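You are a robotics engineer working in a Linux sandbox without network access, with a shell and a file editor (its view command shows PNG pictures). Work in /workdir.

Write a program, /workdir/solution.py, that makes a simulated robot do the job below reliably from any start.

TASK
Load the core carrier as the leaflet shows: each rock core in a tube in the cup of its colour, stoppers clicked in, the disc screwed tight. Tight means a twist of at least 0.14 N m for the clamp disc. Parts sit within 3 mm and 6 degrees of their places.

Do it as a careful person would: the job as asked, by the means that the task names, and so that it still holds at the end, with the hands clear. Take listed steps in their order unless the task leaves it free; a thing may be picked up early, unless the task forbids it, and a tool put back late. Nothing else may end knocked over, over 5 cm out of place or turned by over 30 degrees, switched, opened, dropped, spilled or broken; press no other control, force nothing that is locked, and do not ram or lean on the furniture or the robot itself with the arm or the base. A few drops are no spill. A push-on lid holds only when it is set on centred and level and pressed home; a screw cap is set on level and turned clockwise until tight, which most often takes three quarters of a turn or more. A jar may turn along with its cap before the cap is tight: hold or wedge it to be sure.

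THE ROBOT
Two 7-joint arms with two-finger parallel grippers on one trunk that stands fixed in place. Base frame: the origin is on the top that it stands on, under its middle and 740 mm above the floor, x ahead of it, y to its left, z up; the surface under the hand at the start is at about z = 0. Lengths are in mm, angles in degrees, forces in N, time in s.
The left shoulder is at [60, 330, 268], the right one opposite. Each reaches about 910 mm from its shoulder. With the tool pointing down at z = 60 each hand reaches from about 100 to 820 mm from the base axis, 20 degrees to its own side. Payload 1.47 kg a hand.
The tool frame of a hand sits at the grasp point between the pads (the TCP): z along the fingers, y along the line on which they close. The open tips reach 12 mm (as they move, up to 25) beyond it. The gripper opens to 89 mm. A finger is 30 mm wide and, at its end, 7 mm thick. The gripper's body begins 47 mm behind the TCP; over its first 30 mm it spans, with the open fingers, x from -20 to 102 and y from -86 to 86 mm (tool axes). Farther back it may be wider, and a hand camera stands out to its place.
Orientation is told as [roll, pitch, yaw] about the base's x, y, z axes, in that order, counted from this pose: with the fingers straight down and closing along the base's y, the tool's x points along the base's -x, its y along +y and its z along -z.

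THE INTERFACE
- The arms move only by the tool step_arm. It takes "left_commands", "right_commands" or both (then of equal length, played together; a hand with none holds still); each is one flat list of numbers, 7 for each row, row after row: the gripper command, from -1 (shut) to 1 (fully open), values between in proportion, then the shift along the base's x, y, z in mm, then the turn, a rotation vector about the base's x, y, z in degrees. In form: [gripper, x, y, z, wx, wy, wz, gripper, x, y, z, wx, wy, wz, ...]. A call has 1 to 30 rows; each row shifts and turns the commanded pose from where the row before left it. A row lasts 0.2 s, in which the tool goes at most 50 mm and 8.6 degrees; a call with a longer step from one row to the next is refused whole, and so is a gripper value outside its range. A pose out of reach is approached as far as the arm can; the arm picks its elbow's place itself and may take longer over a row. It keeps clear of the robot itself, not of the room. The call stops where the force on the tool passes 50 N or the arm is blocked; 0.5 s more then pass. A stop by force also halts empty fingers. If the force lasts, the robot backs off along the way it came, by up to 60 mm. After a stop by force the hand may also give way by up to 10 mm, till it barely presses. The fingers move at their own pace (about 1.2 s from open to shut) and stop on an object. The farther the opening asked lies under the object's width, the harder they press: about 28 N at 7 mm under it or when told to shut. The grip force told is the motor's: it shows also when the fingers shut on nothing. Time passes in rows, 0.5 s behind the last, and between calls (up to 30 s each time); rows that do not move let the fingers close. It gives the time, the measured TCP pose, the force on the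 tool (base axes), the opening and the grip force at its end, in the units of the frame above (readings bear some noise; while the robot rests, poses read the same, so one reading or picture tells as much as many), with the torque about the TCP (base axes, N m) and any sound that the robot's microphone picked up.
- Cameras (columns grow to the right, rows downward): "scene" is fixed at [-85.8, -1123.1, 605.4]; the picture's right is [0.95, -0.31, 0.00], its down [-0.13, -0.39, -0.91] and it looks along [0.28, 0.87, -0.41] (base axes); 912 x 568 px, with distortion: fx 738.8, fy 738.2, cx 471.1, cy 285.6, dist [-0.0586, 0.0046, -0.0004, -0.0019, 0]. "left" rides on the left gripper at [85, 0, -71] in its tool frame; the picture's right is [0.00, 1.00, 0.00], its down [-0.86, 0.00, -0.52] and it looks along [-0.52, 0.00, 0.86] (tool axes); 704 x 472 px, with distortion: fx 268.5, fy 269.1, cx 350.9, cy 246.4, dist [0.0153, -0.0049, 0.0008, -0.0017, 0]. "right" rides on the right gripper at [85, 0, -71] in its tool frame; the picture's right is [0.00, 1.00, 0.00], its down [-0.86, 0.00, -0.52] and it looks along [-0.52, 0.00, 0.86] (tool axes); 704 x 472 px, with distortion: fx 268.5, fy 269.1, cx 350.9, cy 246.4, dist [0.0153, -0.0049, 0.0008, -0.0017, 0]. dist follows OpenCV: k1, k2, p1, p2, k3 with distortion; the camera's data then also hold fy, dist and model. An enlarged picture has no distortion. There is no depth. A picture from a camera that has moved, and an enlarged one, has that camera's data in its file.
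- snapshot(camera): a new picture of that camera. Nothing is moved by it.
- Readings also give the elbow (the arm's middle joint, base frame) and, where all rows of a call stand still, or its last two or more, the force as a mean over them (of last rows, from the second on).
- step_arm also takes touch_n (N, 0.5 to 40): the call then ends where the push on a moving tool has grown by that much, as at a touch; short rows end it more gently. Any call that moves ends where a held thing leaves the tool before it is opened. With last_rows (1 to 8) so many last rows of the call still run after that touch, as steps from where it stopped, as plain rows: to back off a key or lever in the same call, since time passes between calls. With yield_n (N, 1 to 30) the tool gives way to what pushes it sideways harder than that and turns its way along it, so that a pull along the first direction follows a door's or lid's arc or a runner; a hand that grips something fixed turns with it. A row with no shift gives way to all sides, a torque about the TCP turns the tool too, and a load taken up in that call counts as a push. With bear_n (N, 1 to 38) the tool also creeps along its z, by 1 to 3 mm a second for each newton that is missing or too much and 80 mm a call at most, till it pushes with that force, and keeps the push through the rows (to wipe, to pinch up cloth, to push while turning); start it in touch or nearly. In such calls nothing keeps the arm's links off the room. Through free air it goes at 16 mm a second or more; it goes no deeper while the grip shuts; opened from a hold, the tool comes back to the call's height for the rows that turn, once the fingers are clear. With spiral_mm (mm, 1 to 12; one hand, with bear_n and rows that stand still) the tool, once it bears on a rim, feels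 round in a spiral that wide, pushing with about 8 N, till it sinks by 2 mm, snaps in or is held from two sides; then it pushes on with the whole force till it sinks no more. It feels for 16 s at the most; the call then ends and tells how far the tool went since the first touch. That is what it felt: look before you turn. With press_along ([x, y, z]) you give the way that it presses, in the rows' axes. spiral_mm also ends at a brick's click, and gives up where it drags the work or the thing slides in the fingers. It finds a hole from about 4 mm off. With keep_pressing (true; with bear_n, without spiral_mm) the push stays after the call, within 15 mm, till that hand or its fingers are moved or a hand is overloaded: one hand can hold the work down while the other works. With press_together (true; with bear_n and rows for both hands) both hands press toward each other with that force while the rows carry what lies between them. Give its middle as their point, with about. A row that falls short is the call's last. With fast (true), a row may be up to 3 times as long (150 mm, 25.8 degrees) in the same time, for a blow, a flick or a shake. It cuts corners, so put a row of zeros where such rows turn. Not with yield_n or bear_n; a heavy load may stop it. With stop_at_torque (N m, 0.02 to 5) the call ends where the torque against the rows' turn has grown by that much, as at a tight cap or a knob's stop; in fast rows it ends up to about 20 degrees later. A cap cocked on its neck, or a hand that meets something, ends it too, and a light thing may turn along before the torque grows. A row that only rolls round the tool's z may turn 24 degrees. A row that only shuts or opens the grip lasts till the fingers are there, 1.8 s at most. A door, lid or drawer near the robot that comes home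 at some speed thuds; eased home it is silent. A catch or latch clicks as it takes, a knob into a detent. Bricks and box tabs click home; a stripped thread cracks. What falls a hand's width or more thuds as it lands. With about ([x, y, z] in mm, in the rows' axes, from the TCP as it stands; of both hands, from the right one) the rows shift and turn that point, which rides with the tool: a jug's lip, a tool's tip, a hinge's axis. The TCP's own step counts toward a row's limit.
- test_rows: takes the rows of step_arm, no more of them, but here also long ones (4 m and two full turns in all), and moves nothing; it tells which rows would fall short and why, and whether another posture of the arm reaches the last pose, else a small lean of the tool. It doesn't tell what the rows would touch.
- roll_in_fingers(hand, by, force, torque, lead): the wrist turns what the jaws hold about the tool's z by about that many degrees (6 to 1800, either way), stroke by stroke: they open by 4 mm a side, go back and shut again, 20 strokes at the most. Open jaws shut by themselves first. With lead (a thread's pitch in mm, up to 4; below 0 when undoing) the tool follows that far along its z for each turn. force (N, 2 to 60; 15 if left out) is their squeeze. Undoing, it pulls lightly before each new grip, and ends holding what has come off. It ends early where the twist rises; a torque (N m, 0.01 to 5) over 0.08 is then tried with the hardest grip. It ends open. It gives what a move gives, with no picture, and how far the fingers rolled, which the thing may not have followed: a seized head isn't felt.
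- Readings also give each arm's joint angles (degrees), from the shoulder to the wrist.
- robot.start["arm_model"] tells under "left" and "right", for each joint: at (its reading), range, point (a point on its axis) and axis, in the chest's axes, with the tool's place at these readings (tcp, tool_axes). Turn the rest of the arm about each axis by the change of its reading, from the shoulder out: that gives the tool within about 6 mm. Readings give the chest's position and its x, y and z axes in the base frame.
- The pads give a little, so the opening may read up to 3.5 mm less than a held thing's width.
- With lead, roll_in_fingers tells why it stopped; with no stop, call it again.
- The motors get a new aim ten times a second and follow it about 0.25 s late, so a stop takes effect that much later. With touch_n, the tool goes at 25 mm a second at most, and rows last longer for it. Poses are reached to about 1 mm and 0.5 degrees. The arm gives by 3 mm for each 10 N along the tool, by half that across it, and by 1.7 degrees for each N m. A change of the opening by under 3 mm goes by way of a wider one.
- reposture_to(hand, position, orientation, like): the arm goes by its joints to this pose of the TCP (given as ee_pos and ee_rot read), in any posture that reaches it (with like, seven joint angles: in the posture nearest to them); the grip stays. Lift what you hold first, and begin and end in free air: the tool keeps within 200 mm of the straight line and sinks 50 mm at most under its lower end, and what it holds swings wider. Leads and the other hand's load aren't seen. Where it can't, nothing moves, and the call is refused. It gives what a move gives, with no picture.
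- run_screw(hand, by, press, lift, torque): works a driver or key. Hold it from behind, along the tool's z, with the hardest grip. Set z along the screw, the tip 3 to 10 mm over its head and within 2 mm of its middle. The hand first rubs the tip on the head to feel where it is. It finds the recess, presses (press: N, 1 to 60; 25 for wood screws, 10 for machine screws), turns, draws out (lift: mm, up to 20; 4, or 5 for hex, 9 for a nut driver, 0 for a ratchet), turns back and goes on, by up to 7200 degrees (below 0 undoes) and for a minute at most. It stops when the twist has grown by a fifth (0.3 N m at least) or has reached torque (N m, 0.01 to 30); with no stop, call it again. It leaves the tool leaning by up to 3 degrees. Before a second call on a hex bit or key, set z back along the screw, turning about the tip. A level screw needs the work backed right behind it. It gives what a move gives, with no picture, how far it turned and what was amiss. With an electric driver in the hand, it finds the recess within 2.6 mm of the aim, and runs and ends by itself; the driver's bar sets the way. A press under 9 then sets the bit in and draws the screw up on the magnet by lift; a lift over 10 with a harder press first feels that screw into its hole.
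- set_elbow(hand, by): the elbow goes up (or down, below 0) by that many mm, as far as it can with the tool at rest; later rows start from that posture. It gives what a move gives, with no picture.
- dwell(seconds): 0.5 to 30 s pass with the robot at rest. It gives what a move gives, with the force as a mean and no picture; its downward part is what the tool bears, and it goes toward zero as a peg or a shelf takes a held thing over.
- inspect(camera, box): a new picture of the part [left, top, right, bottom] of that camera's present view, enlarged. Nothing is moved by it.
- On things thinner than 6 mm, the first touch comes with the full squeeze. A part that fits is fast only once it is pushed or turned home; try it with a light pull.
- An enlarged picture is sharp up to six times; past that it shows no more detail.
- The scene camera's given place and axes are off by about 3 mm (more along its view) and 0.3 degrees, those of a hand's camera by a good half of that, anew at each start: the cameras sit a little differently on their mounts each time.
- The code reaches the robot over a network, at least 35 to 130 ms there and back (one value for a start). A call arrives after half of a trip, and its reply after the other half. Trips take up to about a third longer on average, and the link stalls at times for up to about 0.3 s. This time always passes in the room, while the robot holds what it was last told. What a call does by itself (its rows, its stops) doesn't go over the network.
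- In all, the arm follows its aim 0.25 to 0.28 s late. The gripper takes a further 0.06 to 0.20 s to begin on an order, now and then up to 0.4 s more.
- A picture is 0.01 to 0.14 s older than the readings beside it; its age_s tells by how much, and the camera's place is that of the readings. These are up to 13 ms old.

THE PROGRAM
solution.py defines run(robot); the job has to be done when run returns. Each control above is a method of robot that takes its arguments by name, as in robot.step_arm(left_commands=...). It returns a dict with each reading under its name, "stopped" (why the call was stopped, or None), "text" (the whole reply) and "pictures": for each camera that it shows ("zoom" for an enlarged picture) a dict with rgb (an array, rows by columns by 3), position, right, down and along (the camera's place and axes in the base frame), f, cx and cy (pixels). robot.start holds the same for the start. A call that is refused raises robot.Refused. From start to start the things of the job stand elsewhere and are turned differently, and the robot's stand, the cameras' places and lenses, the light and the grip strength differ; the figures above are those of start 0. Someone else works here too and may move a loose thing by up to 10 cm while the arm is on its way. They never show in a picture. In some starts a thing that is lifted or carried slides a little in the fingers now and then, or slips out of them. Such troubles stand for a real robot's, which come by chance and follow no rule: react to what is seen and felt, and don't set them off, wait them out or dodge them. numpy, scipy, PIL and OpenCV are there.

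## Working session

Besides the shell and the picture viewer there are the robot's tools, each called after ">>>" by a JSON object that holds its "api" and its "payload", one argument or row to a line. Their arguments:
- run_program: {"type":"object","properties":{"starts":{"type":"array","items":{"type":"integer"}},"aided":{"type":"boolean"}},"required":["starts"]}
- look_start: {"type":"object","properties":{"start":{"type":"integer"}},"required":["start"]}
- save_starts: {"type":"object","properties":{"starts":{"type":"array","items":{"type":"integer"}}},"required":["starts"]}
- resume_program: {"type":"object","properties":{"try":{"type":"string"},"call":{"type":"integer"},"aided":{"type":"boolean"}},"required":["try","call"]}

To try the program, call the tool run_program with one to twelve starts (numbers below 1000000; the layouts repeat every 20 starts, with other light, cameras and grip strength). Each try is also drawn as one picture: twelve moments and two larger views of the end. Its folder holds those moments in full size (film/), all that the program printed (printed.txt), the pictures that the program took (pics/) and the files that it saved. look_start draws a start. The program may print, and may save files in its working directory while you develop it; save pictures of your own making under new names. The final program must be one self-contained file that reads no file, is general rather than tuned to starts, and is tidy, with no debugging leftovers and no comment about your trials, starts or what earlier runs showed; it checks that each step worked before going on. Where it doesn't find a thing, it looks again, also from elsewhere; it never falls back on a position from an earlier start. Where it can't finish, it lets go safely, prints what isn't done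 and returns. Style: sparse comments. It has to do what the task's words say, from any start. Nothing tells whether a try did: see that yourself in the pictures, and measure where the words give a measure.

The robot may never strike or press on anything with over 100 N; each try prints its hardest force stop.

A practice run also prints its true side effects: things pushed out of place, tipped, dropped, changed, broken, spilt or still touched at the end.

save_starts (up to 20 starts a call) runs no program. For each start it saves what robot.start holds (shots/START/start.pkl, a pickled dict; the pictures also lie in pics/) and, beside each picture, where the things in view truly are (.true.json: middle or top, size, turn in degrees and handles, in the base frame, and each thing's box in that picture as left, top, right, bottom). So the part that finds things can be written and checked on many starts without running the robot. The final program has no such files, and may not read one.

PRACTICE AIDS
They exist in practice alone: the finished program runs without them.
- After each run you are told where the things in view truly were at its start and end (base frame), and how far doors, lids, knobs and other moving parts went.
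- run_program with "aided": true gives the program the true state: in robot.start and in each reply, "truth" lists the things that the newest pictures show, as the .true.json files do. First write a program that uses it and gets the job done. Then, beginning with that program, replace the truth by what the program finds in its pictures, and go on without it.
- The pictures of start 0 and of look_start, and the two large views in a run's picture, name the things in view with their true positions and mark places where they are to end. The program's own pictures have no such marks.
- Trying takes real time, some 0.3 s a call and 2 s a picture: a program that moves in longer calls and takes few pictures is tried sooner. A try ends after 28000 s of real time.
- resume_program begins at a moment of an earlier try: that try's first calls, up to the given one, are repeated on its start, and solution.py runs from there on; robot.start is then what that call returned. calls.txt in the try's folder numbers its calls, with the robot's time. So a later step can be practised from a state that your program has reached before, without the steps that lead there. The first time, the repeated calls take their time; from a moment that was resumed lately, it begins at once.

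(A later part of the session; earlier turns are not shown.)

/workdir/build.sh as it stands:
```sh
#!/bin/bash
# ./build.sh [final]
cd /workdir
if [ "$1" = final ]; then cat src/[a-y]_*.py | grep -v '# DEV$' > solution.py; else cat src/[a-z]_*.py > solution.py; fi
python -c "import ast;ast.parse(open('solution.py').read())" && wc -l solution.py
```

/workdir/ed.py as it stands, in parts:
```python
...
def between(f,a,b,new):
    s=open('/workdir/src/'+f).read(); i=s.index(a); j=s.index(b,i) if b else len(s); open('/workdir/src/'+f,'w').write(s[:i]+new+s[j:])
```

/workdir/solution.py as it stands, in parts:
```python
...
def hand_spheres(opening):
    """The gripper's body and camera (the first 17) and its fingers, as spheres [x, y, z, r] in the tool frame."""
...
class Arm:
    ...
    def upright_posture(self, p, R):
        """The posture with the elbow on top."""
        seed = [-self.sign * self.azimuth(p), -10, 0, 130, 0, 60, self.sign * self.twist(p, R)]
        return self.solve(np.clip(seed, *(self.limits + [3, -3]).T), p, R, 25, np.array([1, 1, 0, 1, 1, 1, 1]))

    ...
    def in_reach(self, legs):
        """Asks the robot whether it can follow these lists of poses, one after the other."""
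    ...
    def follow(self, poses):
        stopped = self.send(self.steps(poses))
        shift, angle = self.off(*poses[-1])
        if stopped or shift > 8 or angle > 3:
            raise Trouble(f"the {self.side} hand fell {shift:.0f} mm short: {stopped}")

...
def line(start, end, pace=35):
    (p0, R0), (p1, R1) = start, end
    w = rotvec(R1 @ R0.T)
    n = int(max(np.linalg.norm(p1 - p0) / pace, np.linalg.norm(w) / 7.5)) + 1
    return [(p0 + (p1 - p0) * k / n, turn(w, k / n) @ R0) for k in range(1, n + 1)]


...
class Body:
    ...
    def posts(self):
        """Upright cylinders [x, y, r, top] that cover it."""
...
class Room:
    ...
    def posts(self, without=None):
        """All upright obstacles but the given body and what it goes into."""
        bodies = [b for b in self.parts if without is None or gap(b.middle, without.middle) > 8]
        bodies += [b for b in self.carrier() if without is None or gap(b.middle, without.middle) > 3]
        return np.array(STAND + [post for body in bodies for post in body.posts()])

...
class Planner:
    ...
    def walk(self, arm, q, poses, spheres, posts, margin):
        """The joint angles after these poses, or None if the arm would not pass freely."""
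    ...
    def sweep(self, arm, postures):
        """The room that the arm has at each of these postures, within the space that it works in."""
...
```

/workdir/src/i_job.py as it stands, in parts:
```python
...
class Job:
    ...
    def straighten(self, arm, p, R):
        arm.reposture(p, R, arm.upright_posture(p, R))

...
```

>>> {"api": "resume_program", "payload": {
  "try": "044_start63",
  "call": 677,
  "aided": true
}}

```text
start 63: the program ran to its end; ended at 993 s after 131 calls; force stops 0; side effects: none; picture: runs/047_start63/film.png
truly, at the start (base frame, mm): core tube middle [230.0, 244.0, 29.0], turned 25.0 degrees; red rock core middle [229.0, -164.0, 22.0], turned -35.0 degrees; core tube middle [143.0, 175.0, 29.0], turned -65.0 degrees; black rock core middle [426.0, -235.0, 22.0], turned 87.0 degrees; core tube middle [43.0, -121.0, 29.0], turned 64.0 degrees; white rock core middle [358.0, -32.0, 22.0], turned 125.0 degrees; core tube middle [365.0, 31.0, 29.0], turned -53.0 degrees; green rock core middle [265.0, -213.0, 22.0], turned -127.0 degrees; tube stopper middle [286.0, 173.0, 10.0], turned -55.0 degrees; tube stopper middle [190.0, 26.0, 10.0], turned 40.0 degrees; tube stopper middle [309.0, 26.0, 10.0], turned 154.0 degrees; tube stopper middle [451.0, 238.0, 10.0], turned 176.0 degrees; clamp disc middle [236.0, -321.0, 12.0], turned 106.0 degrees; core carrier leaflet middle [564.0, -50.0, 133.0], turned -90.0 degrees
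truly, at the end (base frame, mm): core tube middle [250.0, -25.0, 35.0], turned 24.0 degrees; red rock core middle [-41.0, -264.0, 10.0], turned 22.0 degrees; core tube middle [249.0, -76.0, 35.0], turned 27.0 degrees; black rock core middle [301.0, -25.0, 32.0], turned -97.0 degrees; core tube middle [301.0, -76.0, 35.0], turned 30.0 degrees; white rock core middle [249.0, -25.0, 32.0], turned -180.0 degrees; core tube middle [300.0, -24.0, 35.0], turned -53.0 degrees; green rock core middle [250.0, -76.0, 32.0], turned -46.0 degrees; tube stopper middle [286.0, 173.0, 10.0], turned -55.0 degrees; tube stopper middle [190.0, 26.0, 10.0], turned 40.0 degrees; tube stopper middle [309.0, 26.0, 10.0], turned 154.0 degrees; tube stopper middle [451.0, 238.0, 10.0], turned 176.0 degrees; clamp disc middle [236.0, -321.0, 12.0], turned 106.0 degrees
#767 Trying again: no hand gets at the red
#785 STUDY red [ -42. -264.   10.] tilt 90 0.58 red err [-0.6 -0.2 -0.2] 90
#786 Trying again: the left hand fell 35 mm short: None
#787 Trying again: the left hand fell 35 mm short: None
#788 Trying again: the left hand fell 35 mm short: None
#789 Trying again: the left hand fell 35 mm short: None
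#792 Trying again: reposture_to was refused: it found no way there; nothing moved
#807 ['core in the red cup', 'stopper in the black cup', 'stopper in the white cup', 'stopper in the green cup', 'stopper in the red cup', 'disc screwed tight']
#807 END {'black': 2, 'white': 2, 'green': 2, 'red': 1} False 993.1 cpu 17
```

```bash
cd /workdir && grep -v "  part" runs/047_start63/trace.txt | grep -v "test " | cut -c1-230 | tail -70
```

```text
#758 push right [ -85.65 -312.72   29.57] [  41.  -10. -124.] [22.5  38.97  0.  ] 19.50 False
#758 push right [ -81.15 -328.78   29.57] [ 41. -10. -34.] [22.5  38.97  0.  ] 19.19 False
#758 push right [ -85.65 -312.72   32.33] [-32. -28.   8.] [22.5  38.97  0.  ] 18.89 False
#758 push right [ -84.59 -314.25   31.16] [ 38. -20. -67.] [22.5  38.97  0.  ] 18.17 False
#758 push right [ -89.09 -322.05   31.16] [-38. -20.  67.] [22.5  38.97  0.  ] 17.96 False
#758 push right [ -79.65 -326.18   29.57] [ 41.  10. -56.] [22.5  38.97  0.  ] 17.77 False
#758 push right [ -89.13 -322.08   32.33] [ 32. -28.  -8.] [34.47 28.93  0.  ] 17.52 False
#758 push right [ -85.65 -312.72   29.57] [-41.  10.  56.] [22.5  38.97  0.  ] 17.31 False
#758 push right [ -87.59 -319.45   27.67] [-42.   0.  90.] [22.5  38.97  0.  ] 17.22 False
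#758 push right [ -84.15 -310.13   32.33] [-32.  28.  82.] [22.5  38.97  0.  ] 17.13 False
#759 push right [ -82.65 -331.37   33.12] [  13.   40. -115.] [22.5  38.97  0.  ] 17.06 False
#759 push right [ -81.8  -297.15   31.16] [-38.  20.  23.] [34.47 28.93  0.  ] 17.01 False
#759 push right [ -76.73 -312.98   31.16] [-38.  20.  23.] [22.5  38.97  0.  ] 16.82 False
#759 push right [ -81.8  -297.15   32.69] [-0. 42. 90.] [34.47 28.93  0.  ] 16.60 False
#759 push right [ -76.73 -312.98   31.16] [-38. -20. -23.] [22.5  38.97  0.  ] 16.49 False
#759 push right [ -89.13 -322.08   29.57] [ 41. -10. -34.] [34.47 28.93  0.  ] 16.34 False
#759 push right [ -91.77 -308.23   27.67] [ 42.  -0. -90.] [34.47 28.93  0.  ] 16.23 False
#759 push right [ -89.13 -322.08   33.12] [ 13. -40.  25.] [34.47 28.93  0.  ] 15.99 False
#759 push right [ -91.43 -300.16   29.57] [  41.  -10. -124.] [34.47 28.93  0.  ] 15.87 False
#759 push right [ -82.65 -307.53   33.12] [-13. -40. -25.] [22.5  38.97  0.  ] 15.75 False
#759 push right [ -83.17 -324.65   32.54] [-19. -11.  62.] [22.5  38.97  0.  ] 15.63 False
#760 push right [ -71.88 -335.29   29.57] [ 41. -10. -34.] [ 7.81 44.32  0.  ] 15.50 True
#761     . step_a r 30  915.50 [ -81.7 -650.6  193.4] [26.8 -7.1 79.1] F [-0.1  0.   0.3] 88.8 [-126  -17   26  141  -22   63    9]  
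#762     . step_a r 15  919.10 [-250.5 -514.4  137.5] [ 41.1  -9.7 -33.6] F [-0.6 -0.6  0. ] 88.8 [-153   20    9  108   -9   93   70]  
#763     . step_a r 1  921.10 [-251.1 -513.8  136.8] [ 41.2  -9.7 -33.7] F [ 0.  -0.1 -0.3] 0.0 [-153   20    9  108   -9   93   70]  
#764     . step_a r 30 {'touch_n': 4} 931.00 [ -97.8 -361.5   44.5] [ 40.9 -10.1 -33.6] F [ 0.7 -0.5 -0.3] 0.0 [-154   -1    1  158  -13   64   67]  
#765     . step_a r 5 {'touch_n': 4} 933.20 [ -72.3 -335.1   28.2] [ 40.9 -10.1 -33.6] F [ 0.3 -0.5 -0.1] 0.0 [-155   -2   -2  164  -16   59   67]  
#766     . step_a r 12 {'touch_n': 4} 936.20 [ -63.7 -291.2   30.5] [ 40.9 -10.2 -33.7] F [-0.1  0.   0.7] 0.0 [-159   -7   -7  169  -24   58   65]  
#767     . step_a r 2 {'touch_n': 4} 937.20 [ -64.7 -295.4   38.1] [ 40.9 -10.1 -33.6] F [ 0.2 -0.3  0.6] 0.0 [-153   -9  -12  168  -24   61   65]  
#767 Trying again: no hand gets at the red
#767 STATE saved
#769     . step_a r 17  944.50 [-192.3 -379.8  119.6] [-0.1  0.1 40.6] F [0.3 0.3 0.5] 0.0 [-141  -39  -31  166  -24   52  -11]  
#770     . step_a r 1  945.30 [-193.2 -377.2  119.6] [ 0.1  0.1 40. ] F [-0.2  0.8 -0.8] 0.0 [-143  -39  -30  166  -24   51  -11]  
#771     . step_a r 1  947.50 [-193.5 -377.3  120. ] [ 0.1  0.  40. ] F [-0.1 -0.3  0.9] 89.0 [-143  -39  -30  166  -24   52  -11]  
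#772     . step_a r 1  948.30 [-193.4 -377.3  120. ] [ 0.1  0.  40. ] F [ 0.2 -0.3  0.7] 89.0 [-143  -39  -30  166  -24   52  -11]  
#775     . step_a r 30  955.30 [ 188.8 -620.9  271.4] [   0.3   -0.1 -108.4] F [-0.3 -0.6  0.4] 89.0 [ -50  -33  -14  139   -7   73 -130]  
#776     . step_a r 6  957.10 [ 294.2 -564.3  301.5] [  0.1   0.1 -64.7] F [-0.3  0.4 -0.4] 89.0 [ -34  -29   -9  132   -4   77 -156]  
#777     . repost r 0 {'hand': 'right'} 958.10 [ 293.3 -563.1  300.1] [  0.2   0.2 -64.9] F [ 0.2 -0.3  0.4] 89.0 [ -46  -29    0  132    0   77 -160]  
#779     . step_a l 30  965.40 [ 109.1 -147.3  125.9] [   0.     0.2 -145.4] F [-0.4 -0.1  0.3] 88.6 [-24 -41  99 120  47  62  86]  
#780     . step_a l 1  966.20 [ 109.  -147.4  126. ] [   0.     0.  -145.6] F [ 0.3 -1.  -0.5] 88.6 [-24 -41  99 120  47  62  86]  
#781     . step_a l 1  967.10 [ 107.8 -148.   119.9] [  -0.1    0.  -145.6] F [-0.4  1.5 -0.2] 88.6 [-25 -40 101 120  46  61  86]  
#782     . step_a l 1  967.90 [ 108.1 -147.9  119.9] [   0.     0.  -145.6] F [-0.1 -0.1  0. ] 88.6 [-25 -40 100 120  46  61  86]  
#784     . step_a l 4  969.30 [ 108.3 -148.2  195.4] [   0.1    0.  -145.5] F [0.5 0.2 0.2] 88.6 [-19 -36  90 116  39  70  90]  
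#785     . step_a l 1  970.10 [ 108.3 -148.3  195.1] [   0.     0.  -145.6] F [-0.5 -0.7  0.3] 88.6 [-19 -36  90 115  39  70  90]  
#785 recognise red [ -47.97 -255.42    9.75] [('red', 90, 0.58)]
#785 free 90.04 [ -41.15 -263.88    9.36] 0.73
#785 STUDY red [ -42. -264.   10.] tilt 90 0.58 red err [-0.6 -0.2 -0.2] 90
#786     . step_a l 1  971.50 [ 108.3 -148.2  195.1] [   0.     0.  -145.6] F [ 0.7 -0.2  0.1] 88.6 [-19 -36  90 115  39  70  90]  
#786 Trying again: the left hand fell 35 mm short: None
#786 STATE saved
#787     . step_a l 1  972.40 [ 108.3 -148.2  195.1] [   0.     0.  -145.6] F [-0.2  0.2  0.4] 88.6 [-19 -36  90 115  39  70  90]  
#787 Trying again: the left hand fell 35 mm short: None
#787 STATE saved
#788     . step_a l 1  973.20 [ 108.3 -148.2  195.1] [   0.     0.  -145.6] F [ 0.6 -0.5  0.5] 88.6 [-19 -36  90 115  39  70  90]  
#788 Trying again: the left hand fell 35 mm short: None
#788 STATE saved
#789     . step_a l 1  974.00 [ 108.3 -148.2  195.1] [   0.     0.  -145.6] F [-0.3 -0.8 -0.6] 88.6 [-19 -36  90 115  39  70  90]  
#789 Trying again: the left hand fell 35 mm short: None
#790     . step_a l 1  974.90 [ 108.3 -148.2  195.1] [   0.     0.  -145.6] F [-0.5 -0.2 -0.5] 88.6 [-19 -36  90 115  39  70  90]  
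#791     . step_a l 1  975.70 [ 108.3 -148.2  195.1] [   0.     0.  -145.6] F [0.4 0.4 0.4] 88.6 [-19 -36  90 115  39  70  90]  
#792     . repost l 0 {'hand': 'left'} 976.60 [ 109.2 -147.9  194.9] [   0.     0.  -145.6] F [-0.5 -0.3  0.9] 88.6 [-19 -36  90 115  39  70  90]  
#792 Trying again: reposture_to was refused: it found no way there; nothing moved
#802     . step_a l 7 {'touch_n': 4} 980.10 [ 116.4 -118.9  234.9] [   0.     0.  -145.6] F [ 0.3 -0.7  0. ] 88.6 [ -9 -35  78 118  36  74  90]  
#803     . step_a l 1  981.00 [ 116.5 -119.1  235.1] [   0.     0.  -145.6] F [0.4 0.  0.5] 88.6 [ -9 -35  78 117  36  74  90]  
#804     . repost l 0 {'hand': 'left'} 983.60 [ 116.4 -119.   234.9] [   0.1   -0.1 -145.5] F [ 0.  -0.2  0.3] 88.6 [ 80  -4   3 120   0  64 117]  
#806     . step_a l 27  989.70 [292.9 562.7 298.8] [ 0.1  0.2 64.7] F [-0.3 -0.1 -0.4] 88.6 [  84 -104  -30  122  -65  147  -84]  
#807     . repost l 0 {'hand': 'left'} 993.10 [293.3 563.9 299.3] [ 0.2 -0.1 64.7] F [-0.1 -0.3  0.5] 88.6 [ -45  -29    0  132    0   77 -160]  
#807 STATE saved
#807 ['core in the red cup', 'stopper in the black cup', 'stopper in the white cup', 'stopper in the green cup', 'stopper in the red cup', 'disc screwed tight']
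#807 END {'black': 2, 'white': 2, 'green': 2, 'red': 1} False 993.10 cpu 17
```

```bash
cd /workdir && cat src/c_arm.py
```

```text
# ---------------------------------------------------------------- arms

class Trouble(Exception):
    """A step did not go as planned."""


class Rig:
    def __init__(self, robot):
        self.robot, self.state = robot, robot.start
        self.heard = []
        self.arms = [Arm(self, "left"), Arm(self, "right")]

    def call(self, name, **arguments):
        try:
            reply = getattr(self.robot, name)(**arguments)
        except self.robot.Refused as refusal:
            raise Trouble(f"{name} was refused: {refusal}") from None
        if "left_ee_pos" in reply:
            self.state = reply
        self.heard += [text for text in reply["text"].splitlines() if text.startswith("heard")]
        dev_call(self, name, arguments, reply)  # DEV
        return reply

    def other(self, arm):
        return self.arms[arm is self.arms[0]]


class Arm:
    def __init__(self, rig, side):
        self.rig, self.side = rig, side
        self.sign = 1 if side == "left" else -1
        model = rig.robot.start["arm_model"][side]
        chest = np.array(rig.robot.start["chest position"], float)
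        self.zero = np.array(model["at"], float)
        self.limits = np.array(model["range"], float)
        self.limits[5, 0] = -45  # farther over, the wrist has flipped and soon has no way on
        self.points = np.array(model["point"], float) + chest
        self.axes = unit(np.array(model["axis"], float))
        self.skews = np.array([np.cross(np.eye(3), a) for a in self.axes])
        self.tcp = np.array(model["tcp"], float) + chest
        self.tool_axes = Rotation.from_matrix(np.array(model["tool_axes"]).T).as_matrix()
        self.shoulder = self.points[0]
        self.grip = 1.0
        self.load = None
        self.mount, self.table_tint = np.zeros(3), None
        self.lens = rig.robot.start["pictures"][side]
        self.camera_pos = (self.lens["position"] - self.pos) @ self.R
        self.camera_axes = np.array([self.lens[k] for k in ("right", "down", "along")]) @ self.R

    def reading(self, name):
        return np.array(self.rig.state[f"{self.side}_{name}"], float)

    pos = property(lambda self: self.reading("ee_pos"))
    R = property(lambda self: Rotation.from_euler("xyz", self.reading("ee_rot"), degrees=True).as_matrix() @ DOWN)
    joints = property(lambda self: self.reading("joint angles"))
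    opening = property(lambda self: float(self.reading("opening")))
    force = property(lambda self: self.reading("ft_force"))

    def forward(self, q):
        """TCP, tool axes, and each joint's point and axis at the joint angles q."""
        a = np.radians(q - self.zero)[:, None, None]
        turns = np.eye(3) + np.sin(a) * self.skews + (1 - np.cos(a)) * self.skews @ self.skews
        R, t, points, axes = np.eye(3), np.zeros(3), [], []
        for Q, p, axis in zip(turns, self.points, self.axes):
            points.append(R @ p + t)
            axes.append(R @ axis)
            R = R @ Q
            t = points[-1] - R @ p
        return R @ self.tcp + t, R @ self.tool_axes, np.array(points), np.array(axes)

    def solve(self, q, p, R, steps=3, free=1.0):
        """Least joint motion from q to a pose, as the arm itself makes it; None if out of reach."""
        q = np.array(q, float)
        low, high = np.minimum(self.limits[:, 0] + 2, q - 0.5), np.maximum(self.limits[:, 1] - 2, q + 0.5)
        for _ in range(steps + 1):
            p0, R0, points, axes = self.forward(q)
            error = np.r_[(p - p0) / 1000, np.radians(rotvec(R @ R0.T))]
            if np.abs(error).max() < 2e-3:
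                return q if ((low < q) & (q < high)).all() else None
            J = np.vstack([np.cross(axes, p0 - points).T / 1000, axes.T]) * free
            step = np.degrees(J.T @ np.linalg.solve(J @ J.T + 1e-6 * np.eye(6), error))
            q += step * min(1, 25 / np.abs(step).max())
        return None

    def azimuth(self, p):
        return bearing(p - self.shoulder)

    def twist(self, p, R):
        """The tool's yaw against the arm's plane; 0 is the middle of the wrist's range."""
        return wrap(yaw_of(R) - self.azimuth(p) - 180)

    def upright_posture(self, p, R):
        """The posture with the elbow on top."""
        seed = [-self.sign * self.azimuth(p), -10, 0, 130, 0, 60, self.sign * self.twist(p, R)]
        return self.solve(np.clip(seed, *(self.limits + [3, -3]).T), p, R, 25, np.array([1, 1, 0, 1, 1, 1, 1]))

    def link_spheres(self, q):
        _, _, P, A = self.forward(q)
        bend = P[3] + (P[4] - P[3]) @ A[4] * A[4]
        knee = P[3] + P[4] - bend + 0.35 * (bend - P[3])
        return np.vstack([beads((P[1] + P[2]) / 2, P[3], 55, 3), beads(P[3], knee, 48, 3),
                          beads(knee, P[4], 42, 5), beads(P[4], P[6], 45, 3)])

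    def spheres(self):
        return np.vstack([self.link_spheres(self.joints), moved(hand_spheres(89), self.pos, self.R)[:17]])

    def laden(self):
        """The hand and what it holds, in the tool frame."""
        hand = hand_spheres(self.opening)
        return hand if self.load is None else np.vstack([hand, self.load.spheres()])

    def reposture(self, p, R, like):
        self.rig.call("reposture_to", hand=self.side, position=p.tolist(), orientation=euler(R), like=like.tolist())

    def send(self, steps, **options):
        """Plays rows of shift and turn, 30 to a call; returns why it stopped, if it did."""
        for i in range(0, len(steps), 30):
            rows = [float(v) for step in steps[i:i + 30] for v in (self.grip, *step)]
            reply = self.rig.call("step_arm", **{f"{self.side}_commands": rows}, **options)
            if self.load and self.opening < span(self.load) - 6:
                kind, self.load = self.load.kind, None
                self.set_opening(45)
                raise Trouble(f"the {kind} slipped out of the fingers")
            if reply["stopped"]:
                return reply["stopped"]
        return None

    def steps(self, poses):
        poses = [(self.pos, self.R)] + list(poses)
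        return [np.r_[p1 - p0, rotvec(R1 @ R0.T)] for (p0, R0), (p1, R1) in zip(poses, poses[1:])]

    def in_reach(self, legs):
        """Asks the robot whether it can follow these lists of poses, one after the other."""
        stride = 1
        while sum(-(-len(leg) // stride) for leg in legs) > 30:
            stride += 1
        steps = self.steps([pose for leg in legs for pose in leg[::-stride][::-1]])
        rows = [float(v) for step in steps for v in (self.grip, *step)]
        return "fall short" not in self.rig.call("test_rows", **{f"{self.side}_commands": rows})["text"]

    def off(self, p, R):
        return np.linalg.norm(self.pos - p), np.linalg.norm(rotvec(R @ self.R.T))

    def follow(self, poses):
        stopped = self.send(self.steps(poses))
        shift, angle = self.off(*poses[-1])
        if stopped or shift > 8 or angle > 3:
            raise Trouble(f"the {self.side} hand fell {shift:.0f} mm short: {stopped}")

    def go(self, p, R=None, pace=35):
        self.follow(line((self.pos, self.R), (p, self.R if R is None else R), pace))

    def feel(self, p, R=None, newton=4, pace=8):
        """Moves slowly to p; true if something was touched on the way."""
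        poses = line((self.pos, self.R), (p, self.R if R is None else R), pace)
        return bool(self.send(self.steps(poses), touch_n=newton))

    def settle(self, p, R, within=0.6):
        for gain in (1, 0.8, 0.7, 0.7, 0.7, 0.7):
            if gap(self.pos, p) < within and self.off(p, R)[0] < 1.2 and self.off(p, R)[1] < 0.6:
                break
            self.send([gain * step for step in self.steps(line((self.pos, self.R), (p, R), 10))])
        if self.off(p, R)[0] > 3:
            raise Trouble(f"the {self.side} hand does not come to its place")

    def rest(self):
        self.send([np.zeros(6)])

    def set_opening(self, opening):
        self.grip = float(np.clip(opening / 44.5 - 1, -1, 1))
        self.rest()

    def bear(self, newton, rows=3, **options):
        return self.send([np.zeros(6)] * rows, bear_n=newton, press_along=[0, 0, -1], **options)

    def look(self, at=None, width=110):
        """A picture of this hand's camera: the whole view, or so many mm round a point."""
        self.rest()
        if at is None:
            picture = self.rig.call("snapshot", camera=self.side)["pictures"][self.side]
        else:
            q = self.camera_axes @ ((at - self.pos) @ self.R - self.camera_pos)
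            size = np.array(np.shape(self.lens["rgb"])[1::-1])
            half = size / size[0] * np.clip(self.lens["f"] * width / 2 / q[2], 60, size[0] / 2 - 2)
            middle = (self.lens["f"] * q[:2] / q[2] + [self.lens["cx"], self.lens["cy"]]).clip(half, size - half)
            box = [int(v) for v in (*(middle - half), *(middle + half))]
            picture = self.rig.call("inspect", camera=self.side, box=box)["pictures"]["zoom"]
        view = View(picture, self.pos, self.R, self.opening, self.mount, self.table_tint)
        if at is None:
            self.table_tint = view.table
        dev_view(self, view)  # DEV
        return view


def line(start, end, pace=35):
    (p0, R0), (p1, R1) = start, end
    w = rotvec(R1 @ R0.T)
    n = int(max(np.linalg.norm(p1 - p0) / pace, np.linalg.norm(w) / 7.5)) + 1
    return [(p0 + (p1 - p0) * k / n, turn(w, k / n) @ R0) for k in range(1, n + 1)]


def swing(arm, start, end, round_shoulder):
    """Poses from start to end that keep the wrist's twist in its range."""
    (p0, R0), (p1, R1) = start, end
    polar = [np.array([gap(p, arm.shoulder), arm.azimuth(p), p[2]]) for p in (p0, p1)]
    yaw0 = polar[0][1] + 180 + arm.twist(p0, R0)
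    yaw1 = polar[1][1] + 180 + arm.twist(p1, R1)
    lean0, lean1 = turn(Z, -yaw0) @ R0, turn(Z, -yaw1) @ R1
    w = rotvec(lean1 @ lean0.T)
    n = int(max(np.linalg.norm(p1 - p0) / 28, np.hypot(yaw1 - yaw0, np.linalg.norm(w)) / 7.5)) + 1
    poses = []
    for s in np.arange(1, n + 1) / n:
        r, azimuth, z = polar[0] + s * (polar[1] - polar[0])
        p = at_height(arm.shoulder + r * heading(azimuth), z) if round_shoulder else p0 + s * (p1 - p0)
        poses.append((p, turn(Z, yaw0 + s * (yaw1 - yaw0)) @ turn(w, s) @ lean0))
    return poses
```

```bash
cd /workdir; head -5 runs/047_start63/calls.txt | cut -c1-150; tail -45 runs/047_start63/calls.txt | cut -c1-120 | head -12; cat ed.py
```

```text
1 1.0 s step_arm
2 1.8 s step_arm
3 4.9 s reposture_to
4 5.9 s step_arm
5 6.8 s step_arm
763 921.1 s step_arm
764 931.0 s step_arm
765 933.2 s step_arm
766 936.2 s step_arm
767 937.2 s step_arm
768 940.5 s test_rows
769 944.5 s step_arm
770 945.3 s step_arm
771 947.5 s step_arm
772 948.3 s step_arm
773 948.4 s inspect
774 948.7 s test_rows
def sub(f,a,b,n=1):
    s=open('/workdir/src/'+f).read(); assert s.count(a)>=1,(f,a); open('/workdir/src/'+f,'w').write(s.replace(a,b) if n==0 else s.replace(a,b,n))
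def between(f,a,b,new):
    s=open('/workdir/src/'+f).read(); i=s.index(a); j=s.index(b,i) if b else len(s); open('/workdir/src/'+f,'w').write(s[:i]+new+s[j:])
```

```bash
cd /workdir && python - <<'E'
from ed import *
between('i_job.py','        upright = arm.upright_posture(p, R)\n','    # ------------------------------------------------------------ looking','''        upright, up = arm.upright_posture(p, R), line((arm.pos, R), (p, R))
        q = self.planner.walk(arm, arm.joints, up, hand_spheres(89), self.room.posts(), -99)
        if upright is None or q is None:
            return
        if min(self.planner.sweep(arm, np.linspace(q, upright, 12))) > 25 and arm.in_reach([up]):
            arm.follow(up)
            self.straighten(arm, p, R)

''')
E
./build.sh && echo "def run(robot): finish(resumed(robot,'047_start63',767))" >> solution.py
```

```text
2111 solution.py
```

>>> {"api": "resume_program", "payload": {
  "try": "047_start63",
  "call": 767,
  "aided": true
}}

```text
start 63: the program ran to its end; ended at 1448 s after 550 calls; force stops 0; side effects: none; picture: runs/048_start63/film.png
truly, at the start (base frame, mm): core tube middle [230.0, 244.0, 29.0], turned 25.0 degrees; red rock core middle [229.0, -164.0, 22.0], turned -35.0 degrees; core tube middle [143.0, 175.0, 29.0], turned -65.0 degrees; black rock core middle [426.0, -235.0, 22.0], turned 87.0 degrees; core tube middle [43.0, -121.0, 29.0], turned 64.0 degrees; white rock core middle [358.0, -32.0, 22.0], turned 125.0 degrees; core tube middle [365.0, 31.0, 29.0], turned -53.0 degrees; green rock core middle [265.0, -213.0, 22.0], turned -127.0 degrees; tube stopper middle [286.0, 173.0, 10.0], turned -55.0 degrees; tube stopper middle [190.0, 26.0, 10.0], turned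 40.0 degrees; tube stopper middle [309.0, 26.0, 10.0], turned 154.0 degrees; tube stopper middle [451.0, 238.0, 10.0], turned 176.0 degrees; clamp disc middle [236.0, -321.0, 12.0], turned 106.0 degrees; core carrier leaflet middle [564.0, -50.0, 133.0], turned -90.0 degrees
truly, at the end (base frame, mm): core tube middle [250.0, -25.0, 35.0], turned 24.0 degrees; red rock core middle [-41.0, -264.0, 10.0], turned 22.0 degrees; core tube middle [249.0, -76.0, 35.0], turned 27.0 degrees; black rock core middle [301.0, -25.0, 32.0], turned -97.0 degrees; core tube middle [301.0, -76.0, 35.0], turned 30.0 degrees; white rock core middle [249.0, -25.0, 32.0], turned -180.0 degrees; core tube middle [300.0, -24.0, 35.0], turned -53.0 degrees; green rock core middle [250.0, -76.0, 32.0], turned -46.0 degrees; tube stopper middle [286.0, 173.0, 10.0], turned -55.0 degrees; tube stopper middle [190.0, 26.0, 10.0], turned 40.0 degrees; tube stopper middle [309.0, 26.0, 10.0], turned 154.0 degrees; tube stopper middle [451.0, 238.0, 10.0], turned 176.0 degrees; clamp disc middle [236.0, -321.0, 12.0], turned 106.0 degrees
#786 STUDY red [ -41. -264.   10.] tilt 90 0.57 red err [-0.4 -0.3 -0.2] 90
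#886 Trying again: no hand gets at the red
#993 Trying again: no hand gets at the red
#1100 Trying again: no hand gets at the red
#1207 Trying again: no hand gets at the red
#1314 Trying again: no hand gets at the red
#1317 ['core in the red cup', 'stopper in the black cup', 'stopper in the white cup', 'stopper in the green cup', 'stopper in the red cup', 'disc screwed tight']
#1317 END {'black': 2, 'white': 2, 'green': 2, 'red': 1} False 1448.2 cpu 84
```

```bash
cd /workdir && grep -v "  part" runs/048_start63/trace.txt | sed -n 1,140p | cut -c1-200 | grep -v "test " | head -70
```

```text
#768     . step_a l 1  938.00 [293.4 563.6 299.9] [-0.1  0.1 65.1] F [ 0.4 -0.3  0.6] 88.6 [ -44  -29   -1  132    0   77 -160]  
#770     . step_a r 17  945.10 [-192.7 -379.5  119.3] [-0.1  0.2 40.3] F [ 0.5  0.4 -1. ] 0.1 [-142  -39  -31  166  -24   52  -11]  
#771     . step_a r 1  945.90 [-192.9 -378.2  120.2] [ 0.4  0.  40.2] F [ 0.2 -0.3  0.5] 0.1 [-142  -40  -30  166  -24   52  -10]  
#772     . step_a r 1  947.90 [-193.  -378.3  120.2] [ 0.4  0.  40.2] F [ 0.5  0.  -0.3] 88.8 [-142  -39  -30  166  -24   52  -10]  
#773     . step_a r 1  948.70 [-193.  -378.3  120.2] [ 0.4  0.  40.2] F [-0.3  0.8 -0.6] 88.8 [-142  -39  -30  166  -24   52  -10]  
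#776     . step_a r 30  955.70 [ 203.7 -615.7  273.6] [  -0.2   -0.3 -102.3] F [ 0.  -0.7 -0.1] 88.8 [ -48  -32  -12  138   -7   74 -134]  
#777     . step_a r 5  957.30 [ 293.6 -563.5  300.4] [ -0.3  -0.4 -64.9] F [-0.4  0.8  0.3] 88.8 [ -34  -30   -8  132   -5   77 -156]  
#778     . repost r 0 {'hand': 'right'} 958.40 [ 293.1 -563.9  300.2] [ -0.1   0.1 -65.2] F [ 0.1 -0.4  0. ] 88.8 [ -46  -29    0  132    0   77 -160]  
#780     . step_a l 30  965.60 [ 108.7 -147.4  126.4] [  -0.2    0.  -145.4] F [ 0.8 -0.4  0.4] 88.6 [-24 -40  99 120  46  62  86]  
#781     . step_a l 1  966.50 [ 108.8 -147.5  126.4] [  -0.2    0.  -145.5] F [-0.4  0.1 -0.5] 88.6 [-24 -40  99 120  46  62  86]  
#782     . step_a l 1  967.30 [ 108.7 -147.6  120.4] [   0.3   -0.1 -145.5] F [0.6 0.7 0.9] 88.6 [-24 -41 100 121  47  61  86]  
#783     . step_a l 1  968.10 [ 108.7 -147.4  120.3] [   0.3   -0.2 -145.5] F [-0.3  0.2  0.6] 88.6 [-24 -41  99 121  47  61  86]  
#786 recognise red [ -47.97 -255.42    9.75] [('red', 90, 0.57), ('red', 90, 0.07)]
#786 free 90.03 [ -40.97 -264.03    9.34] 0.71
#786 STUDY red [ -41. -264.   10.] tilt 90 0.57 red err [-0.4 -0.3 -0.2] 90
#789     . step_a l 3  973.40 [ 108.  -146.9  159.2] [   0.3   -0.2 -145.5] F [-0.4  0.6  0.2] 88.6 [-20 -39  94 119  44  66  88]  
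#790     . step_a l 1  974.20 [ 108.8 -147.2  159.1] [   0.3   -0.1 -145.5] F [0.2 0.9 0.4] 88.6 [-21 -39  94 119  43  66  88]  
#793     . step_a l 27  980.50 [399.9 348.7 289.8] [-0.3  0.3 25.2] F [0.1 0.6 0.8] 88.6 [  25  -30  -23  132  -11   76 -147]  
#794     . step_a l 1  981.30 [399.5 348.6 289.5] [-0.2  0.2 25.3] F [-1.   0.2 -0.3] 88.6 [  25  -30  -23  132  -11   76 -147]  
#797     . step_a l 6  984.10 [368.9 309.6 259.7] [-0.2 34.7 19.6] F [-0.3  0.   0.9] 88.6 [  30   -5  -32  116    8  101 -163]  
#798     . step_a l 1  985.70 [369.  309.6 259.8] [-0.2 34.6 19.6] F [1.1 0.  0.7] 88.6 [  30   -5  -32  116    8  101 -163]  
#801     . step_a l 9  988.40 [401.2 109.2 290.8] [0.1 0.4 0. ] F [0.  0.3 0.5] 88.6 [  43  -14   -9  121   -2   73 -145]  
#802     . step_a l 1  989.20 [400.9 109.2 290.8] [0.2 0.2 0. ] F [ 0.3 -0.3 -0.5] 88.6 [  43  -14   -9  121   -2   73 -145]  
#805     . step_a l 6  991.30 [330.4 101.8 259.8] [-0.2 34.7 -0.1] F [-0.6 -0.3 -0.3] 88.6 [  42    1  -14  111   16   99 -154]  
#806     . step_a l 1  992.10 [330.  101.6 260. ] [-0.2 34.8 -0.1] F [-1.1  0.3 -0.4] 88.6 [  42    1  -14  111   16   99 -154]  
#809     . step_a l 18  996.60 [292.  564.4 300.6] [-0.1  0.4 65.5] F [ 0.8  0.1 -0.3] 88.6 [   4  -38  -37  131  -22   82 -138]  
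#810     . repost l 0 {'hand': 'left'} 998.40 [293.6 563.4 299.4] [ 0.   0.2 65.2] F [-0.1  0.4 -0.4] 88.6 [ -45  -29    0  132    0   77 -160]  
#812     . step_a r 2  999.60 [ 293.2 -563.7  300.2] [ -0.1   0.1 -65.1] F [-0.3 -0.6 -0.2] 88.8 [ -45  -29    0  132    0   77 -160]  
#813     . step_a r 1  1000.40 [ 293.2 -563.7  300.2] [ -0.1   0.1 -65.1] F [-0.3 -0.6 -0.9] 88.8 [ -45  -29    0  132    0   77 -160]  
#815     . step_a r 10  1003.10 [ 400.2 -349.7  289.7] [  0.   -0.2 -24.8] F [ 0.1  0.  -0.2] 88.8 [ -25  -29   18  132    8   75 -167]  
#816     . step_a r 1  1003.90 [ 399.8 -350.   289.7] [  0.1  -0.2 -24.9] F [-1.2  0.   0.5] 88.8 [ -25  -29   17  132    9   75 -167]  
#819     . step_a r 6  1006.00 [ 371.2 -310.5  260.9] [  0.1  35.1 -19.9] F [ 0.3  0.1 -0.1] 88.8 [ -23   -3   18  116   10  102 -166]  
#820     . step_a r 1  1006.90 [ 370.9 -310.6  260.5] [  0.1  35.1 -20. ] F [ 0.   0.2 -0.1] 88.8 [ -23   -3   18  116   10  102 -166]  
#823     . step_a r 9  1009.60 [ 399.2 -109.7  288.7] [-0.3  0.2  0. ] F [ 0.2  0.4 -0.3] 88.8 [ -10  -18   38  121   11   74 -157]  
#824     . step_a r 1  1010.40 [ 398.9 -109.6  289.8] [-0.1  0.1  0. ] F [ 0.5 -0.5  0.2] 88.8 [ -10  -18   37  121   11   74 -157]  
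#827     . step_a r 6  1012.50 [330.2 -99.2 260.8] [ 0.3 34.8  0. ] F [-0.5  0.2  0. ] 88.8 [  -9    2   38  111   16   98 -152]  
#828     . step_a r 1  1013.30 [330.1 -99.3 260.5] [ 0.3 34.9  0. ] F [0.1 0.4 0.1] 88.8 [  -9    2   38  111   16   98 -152]  
#829 room [275.33 -49.79   0.  ] 0.05 (array([472.5, -50. ,   0. ]), np.float64(0.0))
#829 FALLEN red [ -41.42 -264.32    9.75] [-0.39  0.92  0.  ] 0.57
#829 option right red [ -32.9  -284.6     9.75] -2.40 [ 0.77  0.   -0.64] -67.22 False False
#829 option right red [ -32.9  -284.6     9.75] -3.70 [ 0.82  0.   -0.57] -67.22 False False
#829 option right red [ -32.9  -284.6     9.75] -5.60 [-0.64  0.   -0.77] -247.22 False False
#829 option right red [ -32.9  -284.6     9.75] -6.90 [-0.57  0.   -0.82] -247.22 False False
#831     . step_a r 18  1020.50 [ 292.7 -564.   299.5] [ -0.4   0.2 -65. ] F [-0.3 -0.1  0.3] 88.8 [ -45  -29    0  132    0   77 -160]  
#832     . repost r 0 {'hand': 'right'} 1021.30 [ 293.2 -563.5  299.3] [  0.    0.1 -65. ] F [-0.1  0.5 -0.1] 88.8 [ -45  -29    0  132    0   77 -160]  
#832 option left red [ -32.9  -284.6     9.75] -7.50 [ 0.77  0.   -0.64] -67.22 False False
#834     . step_a l 2  1022.50 [293.6 563.2 299.6] [ 0.3 -0.2 64.6] F [0.1 0.6 0.7] 88.6 [ -45  -29    0  132    0   77 -160]  
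#835     . repost l 0 {'hand': 'left'} 1023.40 [293.6 563.3 299.7] [-0.1  0.1 65.2] F [ 0.4 -0.2  0.6] 88.6 [ -45  -29    0  132    0   77 -160]  
#835 option right red [ -32.9  -284.6     9.75] -10.40 [ 0.77  0.   -0.64] -67.22 False False
#837     . step_a r 2  1024.60 [ 293.6 -563.6  300.4] [  0.    0.1 -64.9] F [-0.6 -0.1  0. ] 88.8 [ -45  -29    0  132    0   77 -160]  
#838     . repost r 0 {'hand': 'right'} 1025.40 [ 293.6 -563.6  300.3] [  0.    0.1 -64.9] F [-0.2  0.5 -0.5] 88.8 [ -45  -29    0  132    0   77 -160]  
#838 option left red [ -32.9  -284.6     9.75] -11.30 [-0.57  0.   -0.82] -247.22 False False
#840     . step_a l 2  1026.70 [293.3 563.4 300.6] [ 0.1 -0.1 64.9] F [ 0.7 -0.3  0.3] 88.6 [ -45  -29    0  132    0   77 -160]  
#841     . repost l 0 {'hand': 'left'} 1027.50 [293.3 563.7 300. ] [ 0.1  0.  64.9] F [-0.7  0.8  0.5] 88.6 [ -45  -29    0  132    0   77 -160]  
#841 option right red [ -32.9  -284.6     9.75] -11.60 [ 0.82  0.   -0.57] -67.22 False False
#841 option right red [ -32.9  -284.6     9.75] -12.50 [-0.71  0.   -0.71] -247.22 False False
#841 option right red [ -32.9  -284.6     9.75] -13.30 [-0.71  0.   -0.71] -247.22 False False
#843     . step_a r 2  1028.70 [ 293.3 -563.9  299.2] [  0.    0.1 -64.9] F [-0.1  0.  -0.1] 88.8 [ -45  -29    0  132    0   77 -160]  
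#844     . repost r 0 {'hand': 'right'} 1029.60 [ 293.4 -563.5  300.5] [  0.    0.1 -64.9] F [ 0.4 -0.4  0.5] 88.8 [ -45  -29    0  132    0   77 -160]  
#844 option left red [ -32.9  -284.6     9.75] -13.30 [ 0.82  0.   -0.57] -67.22 False False
#844 option left red [ -32.9  -284.6     9.75] -13.70 [-0.57  0.   -0.82] -247.22 False False
#846     . step_a l 2  1030.90 [293.3 563.7 300.1] [ 0.1  0.  64.9] F [-0.1  0.   0.3] 88.6 [ -45  -29    0  132    0   77 -160]  
#847     . repost l 0 {'hand': 'left'} 1031.80 [293.3 563.7 300.1] [ 0.1  0.  64.9] F [ 0.1 -0.3 -0.2] 88.6 [ -45  -29    0  132    0   77 -160]  
#847 option right red [ -32.9  -284.6     9.75] -13.80 [-0.64  0.   -0.77] -247.22 False False
#847 option right red [ -32.9  -284.6     9.75] -15.00 [-0.57  0.   -0.82] -247.22 False False
#849     . step_a r 2  1032.90 [ 293.5 -563.3  299.1] [  0.    0.1 -64.9] F [ 0.   0.9 -0.1] 88.8 [ -45  -29    0  132    0   77 -160]  
#850     . repost r 0 {'hand': 'right'} 1033.70 [ 293.6 -563.5  300.2] [  0.    0.1 -64.9] F [-0.1 -0.7 -0.3] 88.8 [ -45  -29    0  132    0   77 -160]  
#850 option left red [ -32.9  -284.6     9.75] -15.40 [ 0.77  0.   -0.64] -67.22 False False
#850 option left red [ -32.9  -284.6     9.75] -16.70 [ 0.82  0.   -0.57] -67.22 False False
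#850 option left red [ -32.9  -284.6     9.75] -19.60 [-0.64  0.   -0.77] -247.22 False False
```

```bash
cd /workdir && awk '/^#886/{exit} {print}' runs/048_start63/trace.txt | grep -E "option|push|test " | cut -c1-170 | awk 'NR>40' | grep -vE "option" | head -50; sed -n 1,110p src/d_shapes.py
```

```text
#872   test right 25 (row 25: the arm would meet the robot's body; short by 17.0 mm and 0.0 degrees; no clear p
#873   test right 27 (row 27: the arm would meet the robot's body; short by 16.0 mm and 0.0 degrees; no clear p
#874   test right 29 (row 29: the arm would meet the robot's body; short by 17.0 mm and 0.0 degrees; no clear p
#883 push left [ -72.84 -286.17   29.57] [-41. -10.  34.] [22.5  38.97  0.  ] 17.72 False
#883 push left [ -72.84 -286.17   32.33] [-32. -28.   8.] [22.5  38.97  0.  ] 17.21 False
#883 push left [ -78.62 -273.61   29.57] [-41. -10.  34.] [34.47 28.93  0.  ] 15.77 False
#883 push left [ -69.   -270.6    31.16] [-38.  20.  23.] [34.47 28.93  0.  ] 15.12 False
#883 push left [ -69.   -270.6    31.16] [  38.  -20. -157.] [34.47 28.93  0.  ] 14.81 False
#883 push left [ -63.92 -286.43   27.67] [-42.   0.   0.] [22.5  38.97  0.  ] 14.48 False
#883 push left [ -69.84 -280.98   33.12] [ 13. -40. -65.] [22.5  38.97  0.  ] 13.99 False
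#883 push left [ -74.78 -292.9    31.16] [-38. -20.  67.] [22.5  38.97  0.  ] 13.11 False
#883 push left [ -61.16 -296.71   29.57] [-41. -10.  34.] [ 7.81 44.32  0.  ] 13.08 False
#883 push left [ -71.78 -287.7    33.  ] [ 24. -35. -38.] [22.5  38.97  0.  ] 12.94 False
#883 push left [ -73.28 -290.3    27.67] [-42.   0.  90.] [22.5  38.97  0.  ] 12.72 False
#883 push left [ -74.78 -292.9    33.  ] [-24. -35.  38.] [22.5  38.97  0.  ] 12.27 False
#883 push left [ -81.53 -262.66   32.33] [-32. -28.   8.] [42.29 15.39  0.  ] 12.15 False
#883 push left [ -78.96 -281.68   27.67] [-42.   0.  90.] [34.47 28.93  0.  ] 11.63 False
#883 push left [ -81.53 -262.66   29.57] [-41.  10.  56.] [42.29 15.39  0.  ] 11.11 False
#883 push left [ -74.78 -292.9    33.  ] [  24.   35. -142.] [22.5  38.97  0.  ] 10.38 False
#883 push left [ -75.25 -259.77   31.16] [-38. -20. -23.] [42.29 15.39  0.  ] 10.17 False
#883 push left [ -65.57 -305.68   27.67] [-42.   0.  90.] [ 7.81 44.32  0.  ] 9.90 False
#883 push left [ -62.42 -283.83   31.16] [-38.  20.  23.] [22.5  38.97  0.  ] 9.68 False
#883 push left [ -75.25 -259.77   31.16] [  38.  -20. -157.] [42.29 15.39  0.  ] 9.39 False
#883 push left [ -81.53 -262.66   29.57] [  41.   10. -146.] [42.29 15.39  0.  ] 9.03 False
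#883 push left [ -65.57 -305.68   33.  ] [-24. -35.  38.] [ 7.81 44.32  0.  ] 8.42 False
#883 push left [ -69.  -270.6   33. ] [-24. -35. -52.] [34.47 28.93  0.  ] 7.82 False
#883 push left [ -78.96 -281.68   31.16] [  38.   20. -113.] [34.47 28.93  0.  ] 7.44 False
#883 push left [ -83.65 -273.55   33.  ] [-24. -35.  38.] [42.29 15.39  0.  ] 7.23 False
#883 push left [ -78.71 -261.63   32.33] [ 32. -28. -98.] [42.29 15.39  0.  ] 6.66 False
#883 push left [ -83.65 -273.55   33.  ] [  24.   35. -142.] [42.29 15.39  0.  ] 6.26 False
#883 push left [ -72.43 -258.74   33.  ] [-24. -35. -52.] [42.29 15.39  0.  ] 4.28 False


# ---------------------------------------------------------------- the things

@dataclass(frozen=True)
class Shape:
    """A body of revolution about its z axis, with z = 0 at its foot."""
    radius: float
    height: float
    solids: tuple  # opaque (inner radius, outer radius, from z, to z)
    rings: tuple   # circular edges (radius, z)
    walls: tuple   # cylinder sides (radius, from z, to z)


TUBE = Shape(14, 58, ((0, 12.4, 0, 1), (0, 13.6, 1, 3.2), (10.6, 13.8, 50.3, 56.2), (12.2, 13.8, 56.2, 57.3)),
             ((12.5, 0), (13.7, 1), (13.85, 3.2), (13.9, 50.3), (13.95, 57.3), (12.1, 57.8), (10.55, 56.2),
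              (10.55, 50.2)), ((13.9, 3, 57),))
CORE = Shape(10, 44, ((0, 9.7, 1, 43), (0, 8.7, 0, 44)), ((8.75, 0), (9.75, 1), (9.75, 43), (8.75, 44)),
             ((9.75, 1, 43),))
STOPPER = Shape(14.5, 19, ((0, 14.3, 7.8, 18.1), (0, 13.3, 7, 19), (0, 10.1, 1.2, 7), (0, 8.9, 0, 1.2)),
                ((9, 0), (10.2, 1.2), (10.2, 6.9), (14.5, 7.8), (14.35, 18.1), (13.35, 19.1)),
                ((14.45, 8, 18), (10.2, 1.2, 7)))
DISC = Shape(46, 24, ((0, 45.4, 0.5, 3.8), (0, 15.8, 4, 23.3)),
             ((45.4, 0), (45.9, 0.5), (45.45, 3.8), (15.9, 4.15), (15.9, 23.3), (4.5, 23.95)), ((15.9, 4, 23.3),))
CUP = Shape(19, 25.5, ((14.4, 19, 6, 23.3), (16.4, 19, 23.3, 24.8)),
            ((19, 24.8), (16.4, 25.4), (14.4, 23.3), (14.3, 6), (19, 6)), ((19, 6, 24),))
POST = Shape(5.5, 95, ((0, 5.5, 6, 76), (0, 4, 76, 95)), (), ((5.5, 8, 74),))

CUPS = {colour: 36 * heading(at) for colour, at in (("black", 45), ("white", 135), ("green", 225), ("red", 315))}
SHAPES = {"tube": TUBE, "stopper": STOPPER, "disc": DISC, **{colour: CORE for colour in CUPS}}


@dataclass(eq=False)
class Body:
    shape: Shape
    origin: np.ndarray
    axis: np.ndarray = field(default_factory=Z.copy)
    kind: str = ""
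    score: float = 0.0
    detail: float = 1.0  # pixels to a mm in the picture that showed it
    studied: bool = False  # seen from near and from several sides
    core: str = ""  # the colour of the core inside a tube
    lean: float = 0.0  # of the tool round a part that it holds by the ends
    skew: float = 0.0  # by which the closing fingers will turn it on the table

    @property
    def upright(self):
        return self.axis[2] > 0.9

    @property
    def tilt(self):
        return np.degrees(np.arccos(self.axis[2].clip(-1, 1)))

    @property
    def middle(self):
        return self.origin + self.axis * self.shape.height / 2

    @property
    def frame(self):
        side = unit(np.cross(self.axis, X if abs(self.axis[0]) < 0.8 else Y))
        return np.column_stack([np.cross(side, self.axis), side, self.axis])

    def placed(self, p, R=np.eye(3)):
        return replace(self, origin=R @ self.origin + p, axis=R @ self.axis)

    def turned(self, R):
        return self.placed(self.middle - R @ self.middle, R)

    def spheres(self):
        r, h = self.shape.radius, self.shape.height
        return beads(self.origin + self.axis * min(r, h / 2), self.origin + self.axis * max(h - r, h / 2), r + 2, 3)

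    def posts(self):
        """Upright cylinders [x, y, r, top] that cover it."""
        shape, level = self.shape, np.hypot(*self.axis[:2])
        if shape is DISC:
            rim = [self.origin + self.frame @ (31 * heading(a) + 4 * Z) for a in range(0, 360, 30)]
            plate = [(x, y, 16, z + 15 * level) for x, y, z in rim]
            if level < 0.05:
                plate = [(*self.origin[:2], 46, rim[0][2])]
            return plate + [(*self.middle[:2], 16 + 12 * level, self.middle[2] + 12 + 16 * level)]
        if level < 0.1:
            return [(*self.middle[:2], shape.radius, self.middle[2] + shape.height / 2)]
        ends = np.linspace(self.origin + 6 * self.axis, self.origin + (shape.height - 6) * self.axis, 4)
        return [(x, y, shape.radius + 1, z + shape.radius * level + 6 * abs(self.axis[2])) for x, y, z in ends]

    def hides(self, points, eye):
        p = (points - self.origin) @ self.frame
        d = (eye - self.origin) @ self.frame - p
        d[:, 2] += 1e-9
        hit = np.zeros(len(p), bool)
        for inner, outer, low, high in self.shape.solids:
            t0, t1 = np.sort([(low + 0.05 - p[:, 2]) / d[:, 2], (high - 0.05 - p[:, 2]) / d[:, 2]], axis=0).clip(0, 1)
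            nearest = (-(p * d)[:, :2].sum(1) / ((d[:, :2] ** 2).sum(1) + 1e-9)).clip(t0, t1)
            r0, r1, least = (np.linalg.norm((p + t[:, None] * d)[:, :2], axis=1) for t in (t0, t1, nearest))
            hit |= (t1 > t0) & (least < outer - 0.05) & (np.maximum(r0, r1) > inner + 0.05)
        return hit

    def depth(self, points):
        """How deep these points lie in it; below zero outside."""
        p = (points - self.origin) @ self.frame
        r, z = np.hypot(p[:, 0], p[:, 1]), p[:, 2]
        solids = self.shape.solids + ((0, 13.8, 0, 46),) * (self.shape is TUBE)
        return np.max([np.min([outer - r, r - inner if inner else outer - r, z - low, high - z], axis=0)
                       for inner, outer, low, high in solids], axis=0)

    def skin(self):
        """Points all over its sides."""
        rings = [(r, z) for _, r, low, high in self.shape.solids for z in (low, high)]
        rings += [(r, z) for r, low, high in self.shape.walls for z in np.arange(low, high, 4)]
```

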